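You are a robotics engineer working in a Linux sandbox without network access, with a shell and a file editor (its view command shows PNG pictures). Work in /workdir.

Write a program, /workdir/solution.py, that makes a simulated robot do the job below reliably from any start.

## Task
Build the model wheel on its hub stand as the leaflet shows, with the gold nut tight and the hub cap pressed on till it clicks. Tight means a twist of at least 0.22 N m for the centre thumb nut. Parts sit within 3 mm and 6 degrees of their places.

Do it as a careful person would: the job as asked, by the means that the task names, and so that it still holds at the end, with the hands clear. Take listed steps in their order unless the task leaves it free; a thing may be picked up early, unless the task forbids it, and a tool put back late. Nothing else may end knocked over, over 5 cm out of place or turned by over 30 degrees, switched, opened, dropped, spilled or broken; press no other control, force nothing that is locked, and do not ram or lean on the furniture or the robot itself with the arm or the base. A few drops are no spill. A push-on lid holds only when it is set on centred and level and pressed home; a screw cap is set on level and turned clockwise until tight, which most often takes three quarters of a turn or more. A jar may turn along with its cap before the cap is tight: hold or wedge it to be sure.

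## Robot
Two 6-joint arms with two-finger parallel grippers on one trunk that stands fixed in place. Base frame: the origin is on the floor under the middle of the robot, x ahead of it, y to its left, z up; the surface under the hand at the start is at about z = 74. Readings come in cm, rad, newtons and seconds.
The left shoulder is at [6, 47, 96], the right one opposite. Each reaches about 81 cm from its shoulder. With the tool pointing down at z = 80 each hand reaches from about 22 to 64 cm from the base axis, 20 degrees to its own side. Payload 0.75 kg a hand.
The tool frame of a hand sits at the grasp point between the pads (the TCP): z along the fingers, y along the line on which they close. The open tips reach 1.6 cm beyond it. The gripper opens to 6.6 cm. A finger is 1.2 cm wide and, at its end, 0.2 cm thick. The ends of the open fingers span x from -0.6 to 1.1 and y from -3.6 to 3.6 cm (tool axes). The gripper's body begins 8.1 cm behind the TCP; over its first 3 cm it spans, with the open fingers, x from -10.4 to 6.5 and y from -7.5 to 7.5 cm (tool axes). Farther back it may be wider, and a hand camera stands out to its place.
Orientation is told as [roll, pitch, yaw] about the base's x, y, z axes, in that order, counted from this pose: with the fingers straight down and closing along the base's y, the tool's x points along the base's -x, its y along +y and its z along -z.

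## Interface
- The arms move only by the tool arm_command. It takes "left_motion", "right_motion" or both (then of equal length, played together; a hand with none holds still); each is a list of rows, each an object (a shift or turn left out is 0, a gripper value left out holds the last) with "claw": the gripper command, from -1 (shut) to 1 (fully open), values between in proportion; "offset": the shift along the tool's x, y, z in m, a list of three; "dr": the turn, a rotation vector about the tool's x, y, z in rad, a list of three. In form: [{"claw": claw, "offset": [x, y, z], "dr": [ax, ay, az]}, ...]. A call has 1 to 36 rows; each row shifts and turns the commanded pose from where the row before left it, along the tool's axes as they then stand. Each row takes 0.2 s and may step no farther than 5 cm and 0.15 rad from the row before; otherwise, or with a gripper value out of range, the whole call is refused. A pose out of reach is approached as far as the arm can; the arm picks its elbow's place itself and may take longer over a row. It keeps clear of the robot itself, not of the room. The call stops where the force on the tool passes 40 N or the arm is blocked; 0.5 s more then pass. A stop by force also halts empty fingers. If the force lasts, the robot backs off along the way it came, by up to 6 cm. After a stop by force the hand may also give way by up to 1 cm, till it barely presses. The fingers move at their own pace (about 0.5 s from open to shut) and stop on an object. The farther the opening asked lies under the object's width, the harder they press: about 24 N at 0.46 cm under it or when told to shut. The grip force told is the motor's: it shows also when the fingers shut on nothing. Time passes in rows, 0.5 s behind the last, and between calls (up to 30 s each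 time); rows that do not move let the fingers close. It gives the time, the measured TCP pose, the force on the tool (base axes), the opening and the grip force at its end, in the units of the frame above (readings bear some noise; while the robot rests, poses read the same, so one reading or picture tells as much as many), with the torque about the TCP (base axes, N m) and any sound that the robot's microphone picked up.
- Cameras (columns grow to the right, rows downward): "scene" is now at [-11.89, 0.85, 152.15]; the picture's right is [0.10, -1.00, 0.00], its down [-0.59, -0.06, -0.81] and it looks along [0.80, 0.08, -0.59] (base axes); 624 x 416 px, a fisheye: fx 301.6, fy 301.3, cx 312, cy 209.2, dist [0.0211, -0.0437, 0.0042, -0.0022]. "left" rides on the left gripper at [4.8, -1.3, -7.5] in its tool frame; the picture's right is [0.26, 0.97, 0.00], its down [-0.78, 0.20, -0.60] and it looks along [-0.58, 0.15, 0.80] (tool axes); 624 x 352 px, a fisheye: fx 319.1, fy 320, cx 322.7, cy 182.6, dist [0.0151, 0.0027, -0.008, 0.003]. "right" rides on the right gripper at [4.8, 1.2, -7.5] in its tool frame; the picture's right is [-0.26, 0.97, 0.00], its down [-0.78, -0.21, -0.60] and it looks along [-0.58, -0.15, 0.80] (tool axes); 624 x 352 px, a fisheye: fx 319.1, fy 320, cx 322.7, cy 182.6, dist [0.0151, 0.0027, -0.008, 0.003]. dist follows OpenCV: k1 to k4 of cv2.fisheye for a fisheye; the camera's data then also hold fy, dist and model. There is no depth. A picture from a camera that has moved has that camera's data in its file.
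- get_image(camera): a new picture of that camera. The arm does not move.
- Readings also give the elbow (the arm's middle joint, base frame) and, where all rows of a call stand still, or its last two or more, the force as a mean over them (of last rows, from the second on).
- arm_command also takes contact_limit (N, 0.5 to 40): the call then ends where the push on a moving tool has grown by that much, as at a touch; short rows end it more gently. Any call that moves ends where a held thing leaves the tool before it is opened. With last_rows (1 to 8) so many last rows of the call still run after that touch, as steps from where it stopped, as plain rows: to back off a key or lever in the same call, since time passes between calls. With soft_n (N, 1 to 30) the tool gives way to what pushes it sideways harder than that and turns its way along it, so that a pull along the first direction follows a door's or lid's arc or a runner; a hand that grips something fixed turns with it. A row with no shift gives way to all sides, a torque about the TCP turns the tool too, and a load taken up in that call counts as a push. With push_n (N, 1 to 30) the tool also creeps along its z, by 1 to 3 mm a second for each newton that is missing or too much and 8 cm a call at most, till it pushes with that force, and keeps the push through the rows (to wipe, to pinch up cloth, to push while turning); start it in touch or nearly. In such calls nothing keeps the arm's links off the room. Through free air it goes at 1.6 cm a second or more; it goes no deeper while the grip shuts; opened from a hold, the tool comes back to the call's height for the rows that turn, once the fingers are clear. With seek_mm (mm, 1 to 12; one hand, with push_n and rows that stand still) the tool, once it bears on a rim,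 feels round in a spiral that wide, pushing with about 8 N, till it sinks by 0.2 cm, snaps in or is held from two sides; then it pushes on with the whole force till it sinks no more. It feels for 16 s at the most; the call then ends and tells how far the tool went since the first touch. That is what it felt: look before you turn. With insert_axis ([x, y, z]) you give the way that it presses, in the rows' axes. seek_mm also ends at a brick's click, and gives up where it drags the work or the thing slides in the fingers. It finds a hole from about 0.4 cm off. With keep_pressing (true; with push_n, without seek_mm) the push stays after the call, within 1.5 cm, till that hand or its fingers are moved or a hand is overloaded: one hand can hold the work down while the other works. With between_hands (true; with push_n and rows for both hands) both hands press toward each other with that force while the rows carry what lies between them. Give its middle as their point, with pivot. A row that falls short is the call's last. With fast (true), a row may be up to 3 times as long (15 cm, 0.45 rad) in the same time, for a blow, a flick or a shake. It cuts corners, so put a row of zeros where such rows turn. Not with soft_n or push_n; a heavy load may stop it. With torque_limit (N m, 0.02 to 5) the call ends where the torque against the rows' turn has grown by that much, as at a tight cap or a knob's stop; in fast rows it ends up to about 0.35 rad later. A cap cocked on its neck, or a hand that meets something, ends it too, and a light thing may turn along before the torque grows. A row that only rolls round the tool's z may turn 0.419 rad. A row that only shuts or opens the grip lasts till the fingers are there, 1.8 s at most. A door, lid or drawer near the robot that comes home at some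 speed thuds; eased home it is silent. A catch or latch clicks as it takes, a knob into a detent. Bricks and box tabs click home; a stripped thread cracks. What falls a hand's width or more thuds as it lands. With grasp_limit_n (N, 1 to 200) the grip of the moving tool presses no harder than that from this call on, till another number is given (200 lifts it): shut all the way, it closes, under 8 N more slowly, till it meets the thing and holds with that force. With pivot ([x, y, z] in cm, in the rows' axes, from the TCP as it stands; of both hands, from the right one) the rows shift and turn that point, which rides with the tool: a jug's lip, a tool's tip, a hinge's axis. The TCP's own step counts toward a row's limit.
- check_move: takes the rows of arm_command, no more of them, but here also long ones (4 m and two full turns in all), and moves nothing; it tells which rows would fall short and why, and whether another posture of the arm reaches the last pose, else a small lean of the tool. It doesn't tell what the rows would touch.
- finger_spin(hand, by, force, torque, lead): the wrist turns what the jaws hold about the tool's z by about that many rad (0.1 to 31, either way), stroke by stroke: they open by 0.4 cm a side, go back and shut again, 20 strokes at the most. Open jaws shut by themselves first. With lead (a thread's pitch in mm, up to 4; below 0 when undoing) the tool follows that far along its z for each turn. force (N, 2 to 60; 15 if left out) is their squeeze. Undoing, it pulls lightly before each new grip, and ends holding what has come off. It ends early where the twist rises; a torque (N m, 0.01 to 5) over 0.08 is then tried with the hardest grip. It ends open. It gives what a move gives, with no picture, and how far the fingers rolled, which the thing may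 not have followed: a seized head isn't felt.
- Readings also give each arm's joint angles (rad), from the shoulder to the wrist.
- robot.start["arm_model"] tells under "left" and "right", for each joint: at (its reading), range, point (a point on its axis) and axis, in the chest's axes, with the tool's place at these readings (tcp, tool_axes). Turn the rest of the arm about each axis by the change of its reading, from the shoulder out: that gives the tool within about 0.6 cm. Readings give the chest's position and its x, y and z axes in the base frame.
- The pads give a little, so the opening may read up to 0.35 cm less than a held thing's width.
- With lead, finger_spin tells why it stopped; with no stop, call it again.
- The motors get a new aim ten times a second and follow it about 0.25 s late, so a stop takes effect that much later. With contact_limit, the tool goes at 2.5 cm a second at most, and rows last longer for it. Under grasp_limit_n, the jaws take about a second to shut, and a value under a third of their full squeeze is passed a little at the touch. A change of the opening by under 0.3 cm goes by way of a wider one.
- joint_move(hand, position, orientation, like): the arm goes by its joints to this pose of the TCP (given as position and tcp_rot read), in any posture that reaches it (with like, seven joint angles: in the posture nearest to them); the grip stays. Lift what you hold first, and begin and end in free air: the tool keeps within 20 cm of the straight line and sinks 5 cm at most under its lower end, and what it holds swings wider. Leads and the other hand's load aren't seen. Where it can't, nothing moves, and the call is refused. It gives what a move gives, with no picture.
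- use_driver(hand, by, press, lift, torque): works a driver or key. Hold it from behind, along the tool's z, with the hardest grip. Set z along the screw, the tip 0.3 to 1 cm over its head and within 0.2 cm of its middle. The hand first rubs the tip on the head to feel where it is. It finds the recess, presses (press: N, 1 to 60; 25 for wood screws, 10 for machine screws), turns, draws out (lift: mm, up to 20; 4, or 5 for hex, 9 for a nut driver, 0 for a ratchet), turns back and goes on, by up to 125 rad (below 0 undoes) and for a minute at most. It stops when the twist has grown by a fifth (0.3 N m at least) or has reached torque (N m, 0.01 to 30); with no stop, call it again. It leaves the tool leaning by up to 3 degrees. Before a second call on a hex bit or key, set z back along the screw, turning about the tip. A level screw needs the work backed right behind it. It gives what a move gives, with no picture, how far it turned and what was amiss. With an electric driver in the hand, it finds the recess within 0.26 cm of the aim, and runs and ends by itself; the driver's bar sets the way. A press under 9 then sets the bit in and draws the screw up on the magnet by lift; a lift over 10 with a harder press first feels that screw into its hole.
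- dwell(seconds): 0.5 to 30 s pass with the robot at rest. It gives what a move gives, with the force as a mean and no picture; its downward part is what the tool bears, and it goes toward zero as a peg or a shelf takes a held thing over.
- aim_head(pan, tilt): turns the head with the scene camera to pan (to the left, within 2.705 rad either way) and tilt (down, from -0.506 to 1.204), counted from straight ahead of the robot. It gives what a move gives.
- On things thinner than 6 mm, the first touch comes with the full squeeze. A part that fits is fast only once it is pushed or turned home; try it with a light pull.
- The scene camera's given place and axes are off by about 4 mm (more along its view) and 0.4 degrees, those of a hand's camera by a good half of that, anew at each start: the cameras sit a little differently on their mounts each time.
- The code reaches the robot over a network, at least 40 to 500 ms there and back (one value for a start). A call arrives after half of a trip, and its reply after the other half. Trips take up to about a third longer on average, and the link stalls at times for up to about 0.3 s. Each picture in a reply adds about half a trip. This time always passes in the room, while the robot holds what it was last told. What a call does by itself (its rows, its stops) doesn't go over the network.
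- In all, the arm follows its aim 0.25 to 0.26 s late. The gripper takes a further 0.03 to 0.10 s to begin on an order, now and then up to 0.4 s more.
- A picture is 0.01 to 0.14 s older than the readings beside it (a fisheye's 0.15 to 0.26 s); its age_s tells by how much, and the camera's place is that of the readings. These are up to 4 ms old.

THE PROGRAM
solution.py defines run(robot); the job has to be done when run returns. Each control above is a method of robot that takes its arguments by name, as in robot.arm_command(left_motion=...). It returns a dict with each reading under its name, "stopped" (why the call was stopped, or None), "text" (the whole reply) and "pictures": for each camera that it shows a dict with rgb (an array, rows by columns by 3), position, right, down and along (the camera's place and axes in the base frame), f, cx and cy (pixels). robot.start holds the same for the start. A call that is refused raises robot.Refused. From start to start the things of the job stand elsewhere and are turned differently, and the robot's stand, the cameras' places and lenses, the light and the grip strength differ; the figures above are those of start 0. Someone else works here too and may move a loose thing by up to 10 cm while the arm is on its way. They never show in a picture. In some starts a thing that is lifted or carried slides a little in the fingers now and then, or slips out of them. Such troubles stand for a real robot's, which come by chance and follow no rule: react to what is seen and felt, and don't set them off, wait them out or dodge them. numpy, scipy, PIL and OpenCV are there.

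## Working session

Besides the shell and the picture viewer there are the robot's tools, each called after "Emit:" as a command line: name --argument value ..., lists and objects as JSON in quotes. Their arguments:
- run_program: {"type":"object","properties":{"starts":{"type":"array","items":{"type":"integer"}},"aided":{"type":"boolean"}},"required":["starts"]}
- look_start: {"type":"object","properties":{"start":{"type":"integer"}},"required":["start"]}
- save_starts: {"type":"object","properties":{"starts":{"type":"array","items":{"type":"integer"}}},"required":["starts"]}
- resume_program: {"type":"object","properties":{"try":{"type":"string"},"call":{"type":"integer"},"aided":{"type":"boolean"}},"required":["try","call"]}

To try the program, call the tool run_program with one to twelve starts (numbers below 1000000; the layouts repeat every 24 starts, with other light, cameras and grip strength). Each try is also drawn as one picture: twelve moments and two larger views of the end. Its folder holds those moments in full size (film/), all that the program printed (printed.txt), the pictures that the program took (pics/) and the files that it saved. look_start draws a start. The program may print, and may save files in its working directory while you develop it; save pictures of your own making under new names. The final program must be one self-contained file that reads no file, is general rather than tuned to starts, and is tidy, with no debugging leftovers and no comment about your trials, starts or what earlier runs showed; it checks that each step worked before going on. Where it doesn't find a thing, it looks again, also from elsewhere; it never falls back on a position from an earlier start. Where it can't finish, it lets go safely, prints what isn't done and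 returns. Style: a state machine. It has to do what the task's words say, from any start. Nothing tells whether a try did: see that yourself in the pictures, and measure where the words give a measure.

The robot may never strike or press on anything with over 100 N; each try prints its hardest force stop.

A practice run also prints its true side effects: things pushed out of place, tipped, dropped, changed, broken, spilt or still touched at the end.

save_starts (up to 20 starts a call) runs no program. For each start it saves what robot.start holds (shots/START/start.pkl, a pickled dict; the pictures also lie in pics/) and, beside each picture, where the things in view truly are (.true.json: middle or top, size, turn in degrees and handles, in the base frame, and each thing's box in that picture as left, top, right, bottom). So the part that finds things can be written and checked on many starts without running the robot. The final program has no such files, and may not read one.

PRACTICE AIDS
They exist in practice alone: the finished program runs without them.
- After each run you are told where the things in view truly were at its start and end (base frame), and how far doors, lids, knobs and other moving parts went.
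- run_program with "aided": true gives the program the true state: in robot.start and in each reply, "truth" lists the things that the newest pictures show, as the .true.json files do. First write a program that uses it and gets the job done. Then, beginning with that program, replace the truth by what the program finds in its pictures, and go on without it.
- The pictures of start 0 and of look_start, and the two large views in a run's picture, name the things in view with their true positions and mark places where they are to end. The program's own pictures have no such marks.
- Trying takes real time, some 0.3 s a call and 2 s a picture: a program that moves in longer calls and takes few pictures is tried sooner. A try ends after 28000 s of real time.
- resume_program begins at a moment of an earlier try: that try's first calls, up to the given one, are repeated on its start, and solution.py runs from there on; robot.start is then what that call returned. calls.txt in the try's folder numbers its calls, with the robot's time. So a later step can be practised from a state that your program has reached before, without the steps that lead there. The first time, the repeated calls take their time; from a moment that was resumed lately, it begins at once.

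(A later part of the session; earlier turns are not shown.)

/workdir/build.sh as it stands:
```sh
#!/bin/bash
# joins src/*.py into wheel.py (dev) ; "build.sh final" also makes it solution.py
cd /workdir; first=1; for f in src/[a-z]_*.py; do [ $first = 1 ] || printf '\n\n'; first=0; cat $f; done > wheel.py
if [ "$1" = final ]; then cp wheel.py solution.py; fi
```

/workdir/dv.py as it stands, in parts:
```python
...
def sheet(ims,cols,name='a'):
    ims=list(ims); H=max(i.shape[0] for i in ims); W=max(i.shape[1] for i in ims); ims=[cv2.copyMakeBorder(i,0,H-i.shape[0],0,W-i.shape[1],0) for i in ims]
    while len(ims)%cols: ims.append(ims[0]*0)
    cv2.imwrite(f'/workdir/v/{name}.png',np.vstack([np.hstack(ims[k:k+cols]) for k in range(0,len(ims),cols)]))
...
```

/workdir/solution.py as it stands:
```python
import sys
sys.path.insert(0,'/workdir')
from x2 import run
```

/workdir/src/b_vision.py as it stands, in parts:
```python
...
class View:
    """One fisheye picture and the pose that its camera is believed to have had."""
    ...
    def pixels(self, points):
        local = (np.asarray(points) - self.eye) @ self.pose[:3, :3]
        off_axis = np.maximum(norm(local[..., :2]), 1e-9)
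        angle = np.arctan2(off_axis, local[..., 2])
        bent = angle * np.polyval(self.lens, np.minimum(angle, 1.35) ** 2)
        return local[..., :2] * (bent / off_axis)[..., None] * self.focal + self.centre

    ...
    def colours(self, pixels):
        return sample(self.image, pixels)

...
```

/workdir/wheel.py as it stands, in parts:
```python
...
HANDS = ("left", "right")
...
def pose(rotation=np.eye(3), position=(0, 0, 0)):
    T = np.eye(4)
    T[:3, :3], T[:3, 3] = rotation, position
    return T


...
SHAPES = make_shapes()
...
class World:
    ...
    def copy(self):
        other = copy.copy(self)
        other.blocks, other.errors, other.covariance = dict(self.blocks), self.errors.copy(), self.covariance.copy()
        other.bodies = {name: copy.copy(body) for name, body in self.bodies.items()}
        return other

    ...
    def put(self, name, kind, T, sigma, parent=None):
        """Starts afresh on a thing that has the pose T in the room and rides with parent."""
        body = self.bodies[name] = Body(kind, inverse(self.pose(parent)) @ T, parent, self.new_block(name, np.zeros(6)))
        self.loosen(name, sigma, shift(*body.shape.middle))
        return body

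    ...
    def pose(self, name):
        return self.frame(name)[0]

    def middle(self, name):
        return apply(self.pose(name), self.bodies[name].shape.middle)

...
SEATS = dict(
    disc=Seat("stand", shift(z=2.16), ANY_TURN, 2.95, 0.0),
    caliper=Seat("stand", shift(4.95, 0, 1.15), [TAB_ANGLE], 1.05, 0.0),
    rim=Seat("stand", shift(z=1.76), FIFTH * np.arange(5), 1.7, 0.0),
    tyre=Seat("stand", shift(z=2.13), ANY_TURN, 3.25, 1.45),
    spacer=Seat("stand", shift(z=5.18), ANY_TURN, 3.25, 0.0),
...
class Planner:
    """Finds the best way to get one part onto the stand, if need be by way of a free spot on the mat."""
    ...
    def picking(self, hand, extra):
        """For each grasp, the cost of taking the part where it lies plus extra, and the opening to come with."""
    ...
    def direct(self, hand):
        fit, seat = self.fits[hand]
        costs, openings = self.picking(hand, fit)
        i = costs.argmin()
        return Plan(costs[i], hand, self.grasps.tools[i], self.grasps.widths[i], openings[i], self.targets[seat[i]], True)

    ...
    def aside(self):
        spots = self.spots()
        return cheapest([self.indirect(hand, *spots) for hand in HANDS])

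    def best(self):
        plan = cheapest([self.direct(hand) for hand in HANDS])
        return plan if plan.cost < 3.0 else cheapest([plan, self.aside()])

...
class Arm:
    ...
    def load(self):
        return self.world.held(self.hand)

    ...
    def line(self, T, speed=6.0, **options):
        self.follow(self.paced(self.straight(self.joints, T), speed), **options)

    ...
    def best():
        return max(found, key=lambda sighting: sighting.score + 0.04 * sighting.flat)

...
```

```bash
cd /workdir; cat dv.py; cat devlog.py; cat lg.sh; cat w11.py; cat dry.py
```

```text
import os
os.environ.setdefault('OPENBLAS_NUM_THREADS','1')
import pickle, time, sys
from wheel import *
np.set_printoptions(precision=2,suppress=True,linewidth=200)
KIND={'brake disc':'disc','brake caliper':'caliper','wheel rim':'rim','model tyre':'tyre','spacer collar':'spacer','spoke insert':'insert','centre thumb nut':'nut','hub cap':'cap','hub stand':'stand','wheel board':'mat'}
def load(run): return pickle.load(open(f'/workdir/runs/{run}/log.pkl','rb'))
def truth_poses(truth):
    out={};k=0
    for t in truth:
        if t['name'] not in KIND: continue
        kind=name=KIND[t['name']]
        if kind=='insert': name=f'insert{k}'; k+=1
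        out[name]=(kind,shift(*t['centre'])@rz(np.radians(t['yaw']+(90 if kind=='mat' else 0)))@shift(z=-t['size'][2]/2),t['tilt'])
    return out
def overlay(view,solids,sc=2,flip=True,text=None):
    im=cv2.resize(view.image[:,:,::-1].astype(np.uint8),None,fx=sc,fy=sc,interpolation=cv2.INTER_CUBIC)
    c,_=cv2.findContours(cv2.resize(view.covered,None,fx=sc,fy=sc),cv2.RETR_LIST,cv2.CHAIN_APPROX_NONE); cv2.drawContours(im,c,-1,(255,0,255),1)
    for k,(sh,T) in enumerate(solids):
        m=Marks(view,sh,T,[s for j,s in enumerate(solids) if j!=k])
        if not len(m): continue
        for p,s in zip((m.pixels+.5)*sc-.5,m.scan(3).support()): cv2.circle(im,(int(p[0]*16),int(p[1]*16)),12,(0,255,255) if s>0.4 else (0,0,255),-1,shift=4)
    if flip and view.camera!='scene': im=im[::-1,::-1].copy()
    if text: cv2.putText(im,text,(5,18),0,0.6,(0,255,255),2)
    return im
def sheet(ims,cols,name='a'):
    ims=list(ims); H=max(i.shape[0] for i in ims); W=max(i.shape[1] for i in ims); ims=[cv2.copyMakeBorder(i,0,H-i.shape[0],0,W-i.shape[1],0) for i in ims]
    while len(ims)%cols: ims.append(ims[0]*0)
    cv2.imwrite(f'/workdir/v/{name}.png',np.vstack([np.hstack(ims[k:k+cols]) for k in range(0,len(ims),cols)]))
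def merged(*truths):
    out=[]
    for tr in truths:
        for t in tr:
            if 'centre' in t and not any(o['name']==t['name'] and (t['name']!='spoke insert' or norm(np.subtract(o['centre'],t['centre']))<1.2) for o in out): out.append(t)
    return out
def noted(run):
    L=load(run); out={}
    for i,c,P,white,_,tool,op,B in pickle.load(open(f'/workdir/runs/{run}/notes.pkl','rb')):
        v=View(c,L[i][2]['pictures'][c],white); v.pose=P
        if tool is not None: v.cover_fingers(tool,op)
        v.B=B; v.tool=tool; v.truth=L[i][2].get('truth'); out[i]=v
    return out
def show(run,ids,sc=1.5,cols=2,marks=True,name='a'):
    V=noted(run); sheet([overlay(V[i],[(SHAPES[k],T) for k,T,_,_ in V[i].B.values()] if marks else [],sc,text=str(i)) for i in ids],cols,name)
def crop(v,solids,point,half=80,sc=3,text=None,gamma=0.7):
    img=v.image; v.image=np.clip((img/255)**gamma*255,0,255); vv=v.image; v.image=img
    im=cv2.resize(vv[:,:,::-1].astype(np.uint8),None,fx=sc,fy=sc,interpolation=cv2.INTER_CUBIC)
    for k,(sh,T) in enumerate(solids):
        m=Marks(v,sh,T,[s for j,s in enumerate(solids) if j!=k],spacing=5)
        if not len(m): continue
        for p,s in zip((m.pixels+.5)*sc-.5,m.scan(3).support()): cv2.circle(im,(int(p[0]*16),int(p[1]*16)),14,(0,255,0) if s>0.4 else (0,0,255),-1,shift=4)
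    c=((v.pixels(point)+.5)*sc).astype(int); H=half*sc; im=cv2.copyMakeBorder(im,H,H,H,H,0); c=np.clip(c,0,v.size*sc); im=im[c[1]:c[1]+2*H,c[0]:c[0]+2*H]
    if v.camera!='scene': im=im[::-1,::-1].copy()
    if text: cv2.putText(im,text,(5,18),0,0.6,(0,255,255),2)
    return im
def plot(x,y,c=None,size=(330,330),text=''):
    im=np.full((size[1],size[0],3),255,np.uint8); x,y=np.asarray(x,float),np.asarray(y,float)
    (x0,x1),(y0,y1)=np.percentile(x,[0.3,99.7]),np.percentile(y,[0.3,99.7]); fx=lambda v:int(10+(v-x0)/(x1-x0+1e-9)*(size[0]-20)); fy=lambda v:int(size[1]-10-(v-y0)/(y1-y0+1e-9)*(size[1]-40))
    cv2.line(im,(fx(0),0),(fx(0),size[1]),(200,200,200)); cv2.line(im,(0,fy(0)),(size[0],fy(0)),(200,200,200))
    for k in range(len(x)): cv2.circle(im,(fx(x[k]),fy(y[k])),1,(0,0,0) if c is None else [(255,0,0),(0,0,255),(0,160,0),(0,160,200)][int(c[k])],-1)
    cv2.putText(im,'%s x %.3g..%.3g y %.3g..%.3g'%(text,x0,x1,y0,y1),(3,14),0,0.42,(0,0,0),1); cv2.rectangle(im,(0,0),size,(0,0,0)); return im
import pickle, numpy as np
class Logged:
    """wraps the robot, keeps every call"""
    def __init__(s,robot):
        s.rb=robot; s.start=robot.start; s.Refused=robot.Refused; s.log=[('start',{},robot.start)]; s.truth={}; s.t=0; s.notes=[]
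    def __getattr__(s,name):
        def call(**kw):
            r=getattr(s.rb,name)(**kw); s.log.append((name,kw,r)); s.t=r.get('time_s',s.t); return r
        return call
    def save(s): pickle.dump(s.log,open('log.pkl','wb')); pickle.dump(s.notes,open('notes.pkl','wb'))
#!/bin/bash
# lg.sh run from to [all]
awk -v a=$2 -v b=$3 '{n=$1; sub("#","",n); if(n+0>=a && n+0<=b) print}' /workdir/runs/$1/dev.txt | sed 's/cpu.*//; s/; the commanded pose.*//; s/  */ /g; s/\[ /[/g' | if [ "$4" = all ]; then cat; else grep -v " look \| rec "; fi | grep -v "stops so far" | cut -c1-170
from dv import *
ims=[]
for s in range(24):
    st=pickle.load(open(f'shots/{s}/start.pkl','rb')); v=View('scene',st['pictures']['scene'],None)
    import json,glob
    tr=json.load(open(glob.glob(f'shots/{s}/**/*scene.true.json',recursive=True)[0])); tr=tr if isinstance(tr,list) else list(tr.values())[0]
    m=[t for t in tr if t['name']=='wheel board'][0]['centre']
    g=np.stack(np.meshgrid(np.arange(110,15,-0.6),np.arange(95,-95,-0.6),[74.0],indexing='ij'),-1)[:,:,0]
    im=v.colours(v.pixels(g))[:,:,::-1].astype(np.uint8).copy()
    for y,c in ((m[1]+65,(0,0,255)),(m[1]-65,(0,0,255)),(70,(255,0,0)),(-70,(255,0,0))): cv2.line(im,(int((95-y)/0.6),0),(int((95-y)/0.6),25),c); cv2.line(im,(int((95-y)/0.6),135),(int((95-y)/0.6),160),c)
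    cv2.putText(im,'%d %.1f %.1f'%(s,m[0],m[1]),(100,150),0,0.45,(0,255,255),1); ims.append(im)
sheet(ims,6)
# dry run without pictures or physics: exercises states and planner on true layouts
from dev import *
import dev, json, glob
wheel.friction=lambda q:(np.zeros(6),np.full(6,1e-6))
class R:
    Refused=ValueError
    def __init__(s,start): s.start=start; s.T={h:pose(Rotation.from_euler('xyz',s.start[h+'_tcp_rot']).as_matrix(),s.start[h+'_position'])@FINGERS_DOWN for h in HANDS}; s.w={h:6.6 for h in HANDS}; s.t=0; s.tq=0
    def rep(s,**k):
        r=dict(stopped=None,text='',time_s=s.t)
        for h in HANDS: r.update({h+'_position':s.T[h][:3,3],h+'_tcp_rot':Rotation.from_matrix((s.T[h]@FINGERS_DOWN)[:3,:3]).as_euler('xyz'),h+'_width':s.w[h],h+'_wrist_torque':[0,0,s.tq]})
        return r|k
    def arm_command(s,**k):
        j=Dry.me
        if k.get('torque_limit') and j.offset()[2]<0: s.tq=.45; return s.rep(stopped='torque')
        for h in HANDS:
            for r in k.get(h+'_motion',[]):
                assert norm(np.array(r.get('dr',[0,0,0])))<=.15 and norm(np.array(r.get('offset',[0,0,0])))<=.05
                s.T[h]=s.T[h]@twisted(np.r_[r.get('dr',[0,0,0]),100*np.array(r.get('offset',[0,0,0]))]); s.t+=.2
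                if 'claw' in r: s.w[h]=3.3*(r['claw']+1) or (j.plan.width or .1)-.1
        s.t+=.8
        return s.rep(text='click' if 'push_n' in k else '')
class V: 
    def __init__(s,e): s.eye=e
class Dry(Dev):
    def search(s):
        w=s.world; Dry.me=s
        if w.bodies: return s.finish
        for a in s.arms.values(): s.park(a)
        for n,(k,T,tilt) in sorted(s.TP.items(),key=lambda x:x[0]!='mat'): w.put(n,k,T,np.zeros(6),None if k=='mat' else 'mat').sure=k=='mat'
        w.leaflet=w.pose('mat')@shift(15.5+8); return s.choose
    def look(s,*a):
        for b in s.world.bodies.values(): b.seen=b.shown=.9
        return V((s.arm.tool@s.world.mount(s.arm.hand))[:3,3])
    def fit(s):
        n=super().fit(); s.arm.line(s.over_seat(s.seat.rest if s.body.kind!='cap' else 0)); return n
World.track=lambda *a:None
wheel.recognise=lambda w,v,n:Sighting(.9,w.bodies[n].kind,w.pose(n),True)
dev.Dev=Dry
os.makedirs('/tmp/d',exist_ok=True); os.chdir('/tmp/d')
for k in map(int,sys.argv[1:]):
    tr=merged(*[j if isinstance(j,list) else j.get('things',j) for f in sorted(glob.glob(f'/workdir/shots/{k}/pics/*.true.json')) for j in [json.load(open(f))]])
    Dry.TP=truth_poses(tr)
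    for n,(kind,T,tilt) in Dry.TP.items():
        if tilt: T[2,3]=MAT_Z
    os.makedirs(f'/tmp/d/{k}',exist_ok=True); os.chdir(f'/tmp/d/{k}'); r=R(pickle.load(open(f'/workdir/shots/{k}/start.pkl','rb'))); t=time.process_time(); print(k,end=' '); run(r)
    txt=open('dev.txt').read(); print('   t %.0f cpu %.0f'%(r.t,time.process_time()-t),'set-downs',txt.count('set_down'),[l for l in txt.split('\n') if '!!' in l][:-1][:4])
    if 'Traceback' in txt: print(txt[-900:])
```

```bash
cd /workdir && ls runs shots | head -80; ls runs/010_start0; python3 -c "
import json,glob
f=sorted(glob.glob('shots/11/pics/*scene*.true.json'))
print(f); d=json.load(open(f[0])); print(type(d), d.keys() if isinstance(d,dict) else ''); print(json.dumps(d)[:2500])"
```

```text
runs:
003_start1
004_start8
005_start8
006_start8
007_start10
007_start11
007_start7
007_start9
008_start24
008_start25
008_start26
008_start27
008_start28
008_start29
008_start30
008_start31
008_start32
008_start33
008_start34
008_start35
009_start18
009_start23
009_start8
010_start0
010_start10
010_start11
010_start6
010_start8
010_start9
011_start8

shots:
0
1
10
11
12
13
14
15
16
17
18
19
2
20
21
22
23
3
4
5
6
7
8
9
calls.txt
dev.txt
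film
film.png
log.pkl
notes.pkl
pics
printed.txt
solution.py
states.pkl
['shots/11/pics/000_scene.true.json']
<class 'dict'> dict_keys(['time_s', 'things'])
{"time_s": 0.0, "things": [{"name": "brake disc", "centre": [60.0, 10.3, 76.0], "size": [9.2, 9.2, 1.6], "yaw": 21.0, "tilt": 0, "foot_top_z": [75.2, 76.8], "box": [202, 280, 230, 302]}, {"name": "brake caliper", "centre": [35.8, 13.5, 76.4], "size": [2.5, 2.8, 2.4], "yaw": -122.0, "tilt": 0, "foot_top_z": [75.2, 77.5], "box": [204, 345, 219, 358]}, {"name": "wheel rim", "centre": [49.2, -23.2, 77.0], "size": [15.2, 15.2, 3.6], "yaw": 176.0, "tilt": 0, "foot_top_z": [75.2, 78.8], "box": [296, 273, 344, 314]}, {"name": "model tyre", "centre": [45.4, 34.9, 76.9], "size": [18.4, 18.4, 3.4], "yaw": 161.0, "tilt": 0, "foot_top_z": [75.2, 78.6], "box": [113, 301, 177, 366]}, {"name": "spacer collar", "centre": [59.7, -7.6, 75.6], "size": [3.6, 3.6, 0.9], "yaw": 42.0, "tilt": 0, "foot_top_z": [75.2, 76.1], "box": [262, 277, 273, 287]}, {"name": "spoke insert", "centre": [36.0, -18.8, 76.2], "size": [2.8, 6.9, 2.1], "yaw": 50.0, "tilt": 0, "foot_top_z": [75.2, 77.3], "box": [313, 320, 326, 338]}, {"name": "spoke insert", "centre": [31.6, -26.6, 75.9], "size": [2.8, 6.9, 2.1], "yaw": -71.0, "tilt": 17, "foot_top_z": [73.8, 78.0], "box": [341, 325, 358, 344]}, {"name": "spoke insert", "centre": [34.1, -9.3, 76.2], "size": [2.8, 6.9, 2.1], "yaw": 167.0, "tilt": 0, "foot_top_z": [75.2, 77.3], "box": [278, 337, 302, 347]}, {"name": "spoke insert", "centre": [52.3, -48.4, 75.0], "size": [2.8, 6.9, 2.1], "yaw": -90.0, "tilt": 127, "foot_top_z": [73.3, 76.8], "box": [377, 264, 389, 280]}, {"name": "spoke insert", "centre": [62.5, -30.8, 76.2], "size": [2.8, 6.9, 2.1], "yaw": -37.0, "tilt": 0, "foot_top_z": [75.2, 77.3]}, {"name": "centre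 thumb nut", "centre": [46.3, 20.0, 75.8], "size": [3.5, 3.5, 1.3], "yaw": 81.0, "tilt": 0, "foot_top_z": [75.2, 76.5], "box": [183, 320, 195, 333]}, {"name": "hub cap", "centre": [67.5, -21.3, 74.8], "size": [2.5, 2.5, 1.6], "yaw": -92.0, "tilt": 0, "foot_top_z": [74.0, 75.5]}, {"name": "hub stand", "centre": [46.5, -4.5, 79.4], "size": [15.0, 15.0, 8.4], "yaw": -90.0, "tilt": 0, "foot_top_z": [75.2, 83.6], "box": [240, 293, 289, 335]}, {"name": "wheel board", "centre": [48.5, -4.5, 74.6], "size": [82.0, 31.0, 1.2], "yaw": -90.0, "tilt": 0, "foot_top_z": [74.0, 75.2], "box": [125, 248, 405, 385]}]}
```

```bash
cd /workdir && cat > w11.py <<'EOF'
from dv import *
import json,glob
ims=[]
for s in range(24):
    st=pickle.load(open(f'shots/{s}/start.pkl','rb')); v=View('scene',st['pictures']['scene'],None)
    tr=json.load(open(f'shots/{s}/pics/000_scene.true.json'))['things']
    m=[t for t in tr if t['name']=='wheel board'][0]['centre']
    g=np.stack(np.meshgrid(np.arange(115,10,-0.6),np.arange(100,-100,-0.6),[74.0],indexing='ij'),-1)[:,:,0]
    im=v.colours(v.pixels(g))[:,:,::-1].astype(np.uint8).copy()
    for y,c in ((m[1]+65,(0,0,255)),(m[1]-65,(0,0,255)),(70,(255,0,0)),(-70,(255,0,0))): cv2.line(im,(int((100-y)/0.6),0),(int((100-y)/0.6),25),c); cv2.line(im,(int((100-y)/0.6),150),(int((100-y)/0.6),175),c)
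    cv2.putText(im,'%d %.1f %.1f'%(s,m[0],m[1]),(100,165),0,0.45,(0,255,255),1); ims.append(im)
sheet(ims,4)
EOF
python3 w11.py
```

```text
(no output)
```

View /workdir/v/a.png

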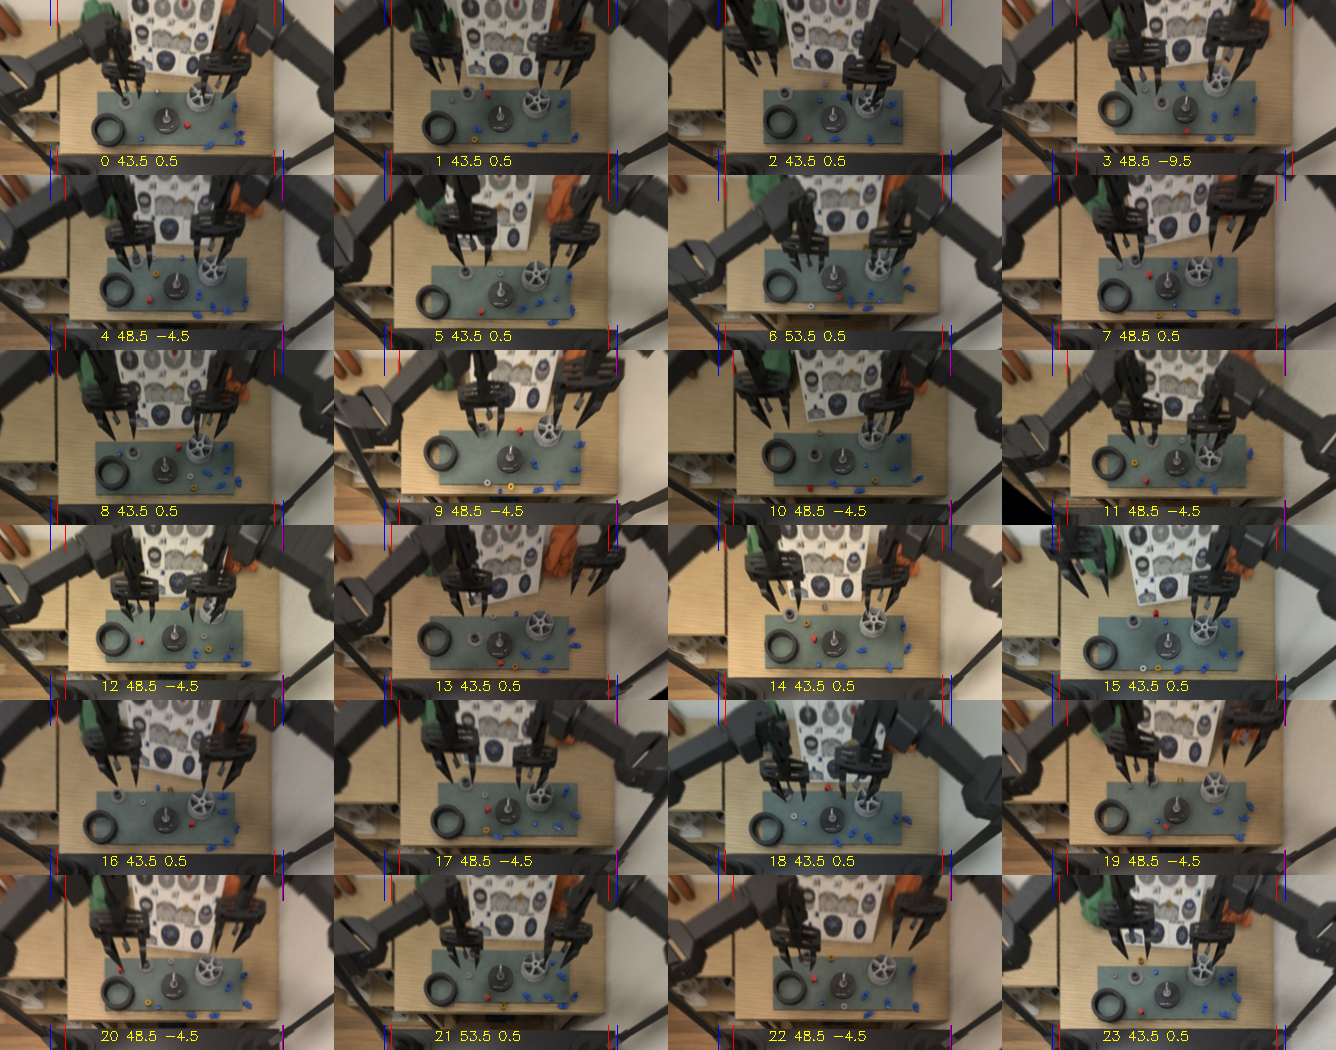

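```bash
cd /workdir && cat runs/010_*/dev.txt runs/011_*/dev.txt 2>/dev/null | grep "^   #" | sed 's/#[0-9]*//; s/[-0-9.]\+/N/g' | cut -c1-200 | sort | uniq -c | sort -rn | head -30; python3 - <<'EOF'
from dv import *
L=load('010_start8')
for i,(n,k,r) in enumerate(L):
    if 'snap' in r.get('text','') : print(i,n,list(r.keys())); print(r['text']); break
EOF
```

```text
    174     stops so far: N, the hardest at N N
     32     the right forearm leant on something, up to N N
      7     the right tool went since the first touch: [N, N, N]
      7     stopped in row N (right hand): the arm was blocked; the commanded pose is now the measured one
      6     stopped in row N (right hand): the force on the tool passed its limit at N N (the readings are from after the stop); the commanded pose is now the measured one
      4     stopped in row N (right hand): the torque grew by the amount asked; the commanded pose is now the measured one
      4     stopped in row N (left hand): the torque grew by the amount asked; the commanded pose is now the measured one
      4     stopped in row N (left hand): the held thing left the tool; the commanded pose is now the measured one
      3     heard: snap
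      1     the left tool went since the first touch: [N, N, N]
      1     stopped in row N (right hand): the held thing left the tool; the commanded pose is now the measured one
      1     stopped in row N (right hand): the arm was blocked (forearm on something outside); the commanded pose is now the measured one
      1     stopped in row N (left hand): it sank and bears again, or is held from two sides; the commanded pose is now the measured one
      1     heard: pop
501 arm_command ['stopped', 'text', 'time_s', 'left_position', 'left_tcp_rot', 'left_force', 'left_mean force', 'left_wrist_torque', 'left_width', 'left_finger_force', 'left_joint angles', 'left_elbow', 'right_position', 'right_tcp_rot', 'right_force', 'right_mean force', 'right_wrist_torque', 'right_width', 'right_finger_force', 'right_joint angles', 'right_elbow', "left joints allow a turn about the tool's z of", 'chest position', 'chest axes', 'head pan, tilt', 'heard', 'truth', 'pictures']
time_s: 828.7
left_position: [41.7, 0.28, 84.66]
left_tcp_rot: [0.021, -0.154, -0.82]
left_force: [-1.6, 2.5, 11.0]
left_mean force: [-0.14, 0.33, 11.01]
left_wrist_torque: [0.15, 0.15, 0.06]
left_width: 2.36
left_finger_force: 31.5
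left_joint angles: [0.93, 0.857, 0.0, 0.941, -0.04, 1.194, 0.124]
left_elbow: [21.91, 25.71, 111.09]
right_position: [32.71, -47.27, 107.65]
right_tcp_rot: [0.026, -0.005, 0.0]
right_force: [1.0, -0.3, 0.1]
right_mean force: [0.24, -0.02, 0.0]
right_wrist_torque: [0.01, -0.02, 0.01]
right_width: 6.6
right_finger_force: 0.1
right_joint angles: [-0.03, -0.304, 0.0, 1.834, 0.026, 1.607, -0.03]
right_elbow: [2.69, -46.9, 126.41]
left joints allow a turn about the tool's z of: [3.142, -2.793]
chest position: [-0.03, 0.02, 95.99]
chest axes: [[1.0, 0.0, 0.0002], [0.0, 1.0, -0.0001], [-0.0002, 0.0001, 1.0]]
head pan, tilt: [-0.002, 0.902]
heard: snap
```

```bash
cd /workdir && ./build.sh && python3 dry.py 3 7 2>&1 | tail; grep -v " look \| rec " /tmp/d/7/dev.txt | cut -c1-150 | head -70
```

```text
3 Not done: insert, cap
   t 1193 cpu 17 set-downs 0 ["538 920 !! tighten: the nut doesn't get tight", '578 1040 !! prepare: no way to take the insert', '579 1042 !! prepare: no way to take the insert', '646 1176 !! prepare: no way to take the insert']
7 Not done: insert, cap
   t 508 cpu 14 set-downs 1 ['159 330 !! prepare: no way to take the insert', '160 334 !! prepare: no way to take the insert', '230 489 !! prepare: no way to take the insert', '231 490 !! prepare: no way to take the insert']
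2 6 search None  cpu 0.0
4 13 inspect stand stand [46.5   0.5  79.39] seen 0.00 shown 0.00 tilt 0 cpu 0.1
6 18 inspect disc disc [61.6  19.5  75.98] seen 0.00 shown 0.00 tilt 0 cpu 0.1
6 18 prepare disc left cost 0.4 final 1 open 6.6 tilt 15 pitch 15 cpu 0.5
10 25 pick disc w 4.66 cpu 0.0
11 29 carry disc  cpu 0.0
19 43 fit disc  cpu 0.0
22 47 release disc  cpu 0.0
24 56 verify disc  cpu 0.1
24 56 accept disc  cpu 0.0
26 64 inspect caliper caliper [52.29 11.11 76.34] seen 0.00 shown 0.00 tilt 0 cpu 0.1
26 64 prepare caliper left cost 2.2 final 0 open 4.6 tilt 8 pitch 8 cpu 0.2
30 70 pick caliper w 2.68 cpu 0.0
31 75 carry caliper  cpu 0.0
36 83 set_down caliper  cpu 0.0
37 85 inspect caliper caliper [35.64  8.17 76.34] seen 0.00 shown 0.00 tilt 0 cpu 0.1
37 85 prepare caliper right cost 0.0 final 1 open 4.6 tilt 15 pitch 15 cpu 0.1
42 98 pick caliper w 2.68 cpu 0.1
43 101 carry caliper  cpu 0.0
49 111 fit caliper  cpu 0.0
52 115 release caliper  cpu 0.0
53 117 verify caliper  cpu 0.1
53 117 accept caliper  cpu 0.0
54 120 inspect insert0 insert [59.29 -3.68 76.16] seen 0.00 shown 0.00 tilt 0 cpu 0.1
54 120 make_way insert0  cpu 0.3
56 126 inspect cap cap [35.8  -3.6  75.98] seen 0.00 shown 0.00 tilt 0 cpu 0.1
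56 126 make_way cap  cpu 1.3
57 128 inspect rim rim [ 54.3 -17.1  77. ] seen 0.00 shown 0.00 tilt 0 cpu 0.1
57 128 prepare rim right cost 0.0 final 1 open 2.5 tilt 15 pitch 15 cpu 0.3
61 135 pick rim w 0.65 cpu 0.0
62 139 carry rim  cpu 0.1
68 150 fit rim  cpu 0.0
71 154 release rim  cpu 0.0
72 157 verify rim  cpu 0.1
72 157 accept rim  cpu 0.0
74 163 inspect tyre tyre [40.1 31.5 76.9] seen 0.00 shown 0.00 tilt 0 cpu 0.1
74 163 prepare tyre left cost 0.1 final 1 open 3.8 tilt 0 pitch 0 cpu 1.6
78 170 pick tyre w 1.95 cpu 0.0
79 174 carry tyre  cpu 0.1
85 184 fit tyre  cpu 0.0
88 188 release tyre  cpu 0.0
89 190 verify tyre  cpu 0.1
89 190 accept tyre  cpu 0.0
90 193 inspect spacer spacer [58.4  29.   75.58] seen 0.00 shown 0.00 tilt 0 cpu 0.0
90 193 prepare spacer left cost 0.4 final 1 open 5.4 tilt 15 pitch 15 cpu 0.9
94 201 pick spacer w 3.50 cpu 0.0
95 204 carry spacer  cpu 0.0
103 218 fit spacer  cpu 0.0
106 222 release spacer  cpu 0.0
107 225 verify spacer  cpu 0.1
107 225 accept spacer  cpu 0.0
108 227 inspect nut nut [30.2   6.2  74.58] seen 0.00 shown 0.00 tilt 0 cpu 0.1
108 227 prepare nut left cost 0.1 final 1 open 5.2 tilt 15 pitch 15 cpu 1.2
112 235 pick nut w 3.32 cpu 0.0
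113 238 carry nut  cpu 0.1
119 248 fit nut  cpu 0.0
155 323 screw nut  cpu 0.7
155 323     twist 0.43 q6 -0.659
156 324     twist 0.43 q6 -0.645
156 324 tighten nut  cpu 0.0
158 327 release nut  cpu 0.0
159 330 verify nut  cpu 0.1
159 330 accept nut  cpu 0.0
159 330 !! prepare: no way to take the insert
159 330 prepare insert0  cpu 0.5
159 330 recover insert0  cpu 0.0
160 334 inspect insert0 insert [59.29 -3.68 76.16] seen 0.00 shown 0.00 tilt 0 cpu 0.1
160 334 !! prepare: no way to take the insert
160 334 prepare insert0  cpu 0.5
160 334 recover insert0  cpu 0.0
```

```bash
cd /workdir && cat > y1.py <<'EOF'
from dv import *
import dev
st=pickle.load(open('/tmp/d/7/states.pkl','rb'))
print([(a,b) for a,b,_ in st])
for call in (57,159):
    d=pickle.loads([x for x in st if x[0]==call][0][2]); w=d['world']
    for b in w.bodies.values(): b.shape=SHAPES[b.kind]
    if call==57:
        for kind in ("rim", "tyre"): w.put(kind, kind, w.pose("stand") @ SEATS[kind].place, np.zeros(6)).sure = True
    P=Planner(w,'insert0',SEATS['insert'].turns)
    for h in HANDS:
        c,o=P.picking(h,0); print(call,h,np.isfinite(c).sum(),c.min(),np.isfinite(P.fits[h][0]).sum(),P.direct(h).cost)
    print(P.best().cost,P.aside().cost,{n:w.middle(n).round(1).tolist() for n in w.bodies})
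EOF
python3 y1.py
```

```text
[(0, 'search'), (6, 'prepare'), (11, 'fit'), (26, 'prepare'), (37, 'prepare'), (43, 'fit'), (57, 'prepare'), (62, 'fit'), (74, 'prepare'), (79, 'fit'), (90, 'prepare'), (95, 'fit'), (108, 'prepare'), (113, 'fit'), (119, 'screw'), (159, 'prepare'), (160, 'prepare'), (162, 'prepare'), (167, 'fit'), (179, 'prepare'), (184, 'fit'), (196, 'prepare'), (201, 'fit'), (213, 'prepare'), (219, 'fit'), (230, 'prepare'), (231, 'prepare'), (232, 'prepare'), (233, 'prepare'), (234, 'prepare'), (235, 'prepare'), (236, 'prepare'), (237, 'prepare'), (238, 'prepare')]
57 left 0 inf 41 inf
57 right 0 inf 39 inf
inf inf {'mat': [48.5, 0.5, 74.6], 'disc': [46.5, 0.5, 78.1], 'caliper': [42.5, -2.4, 77.5], 'rim': [46.5, 0.5, 78.8], 'tyre': [46.5, 0.5, 79.0], 'spacer': [58.4, 29.0, 75.6], 'insert0': [59.3, -3.7, 76.2], 'insert1': [39.4, -28.4, 76.2], 'insert2': [30.9, -13.7, 75.0], 'insert3': [31.8, -38.9, 76.2], 'insert4': [61.3, -30.1, 76.2], 'nut': [30.2, 6.2, 74.6], 'cap': [35.8, -3.6, 76.0], 'stand': [46.5, 0.5, 79.4]}
159 left 0 inf 36 inf
159 right 0 inf 34 inf
inf inf {'mat': [48.5, 0.5, 74.6], 'disc': [46.5, 0.5, 78.1], 'caliper': [42.5, -2.4, 77.5], 'rim': [46.5, 0.5, 78.8], 'tyre': [46.5, 0.5, 79.0], 'spacer': [46.5, 0.5, 80.8], 'insert0': [59.3, -3.7, 76.2], 'insert1': [39.4, -28.4, 76.2], 'insert2': [30.9, -13.7, 75.0], 'insert3': [31.8, -38.9, 76.2], 'insert4': [61.3, -30.1, 76.2], 'nut': [46.5, 0.5, 81.9], 'cap': [35.8, -3.6, 76.0], 'stand': [46.5, 0.5, 79.4]}
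```

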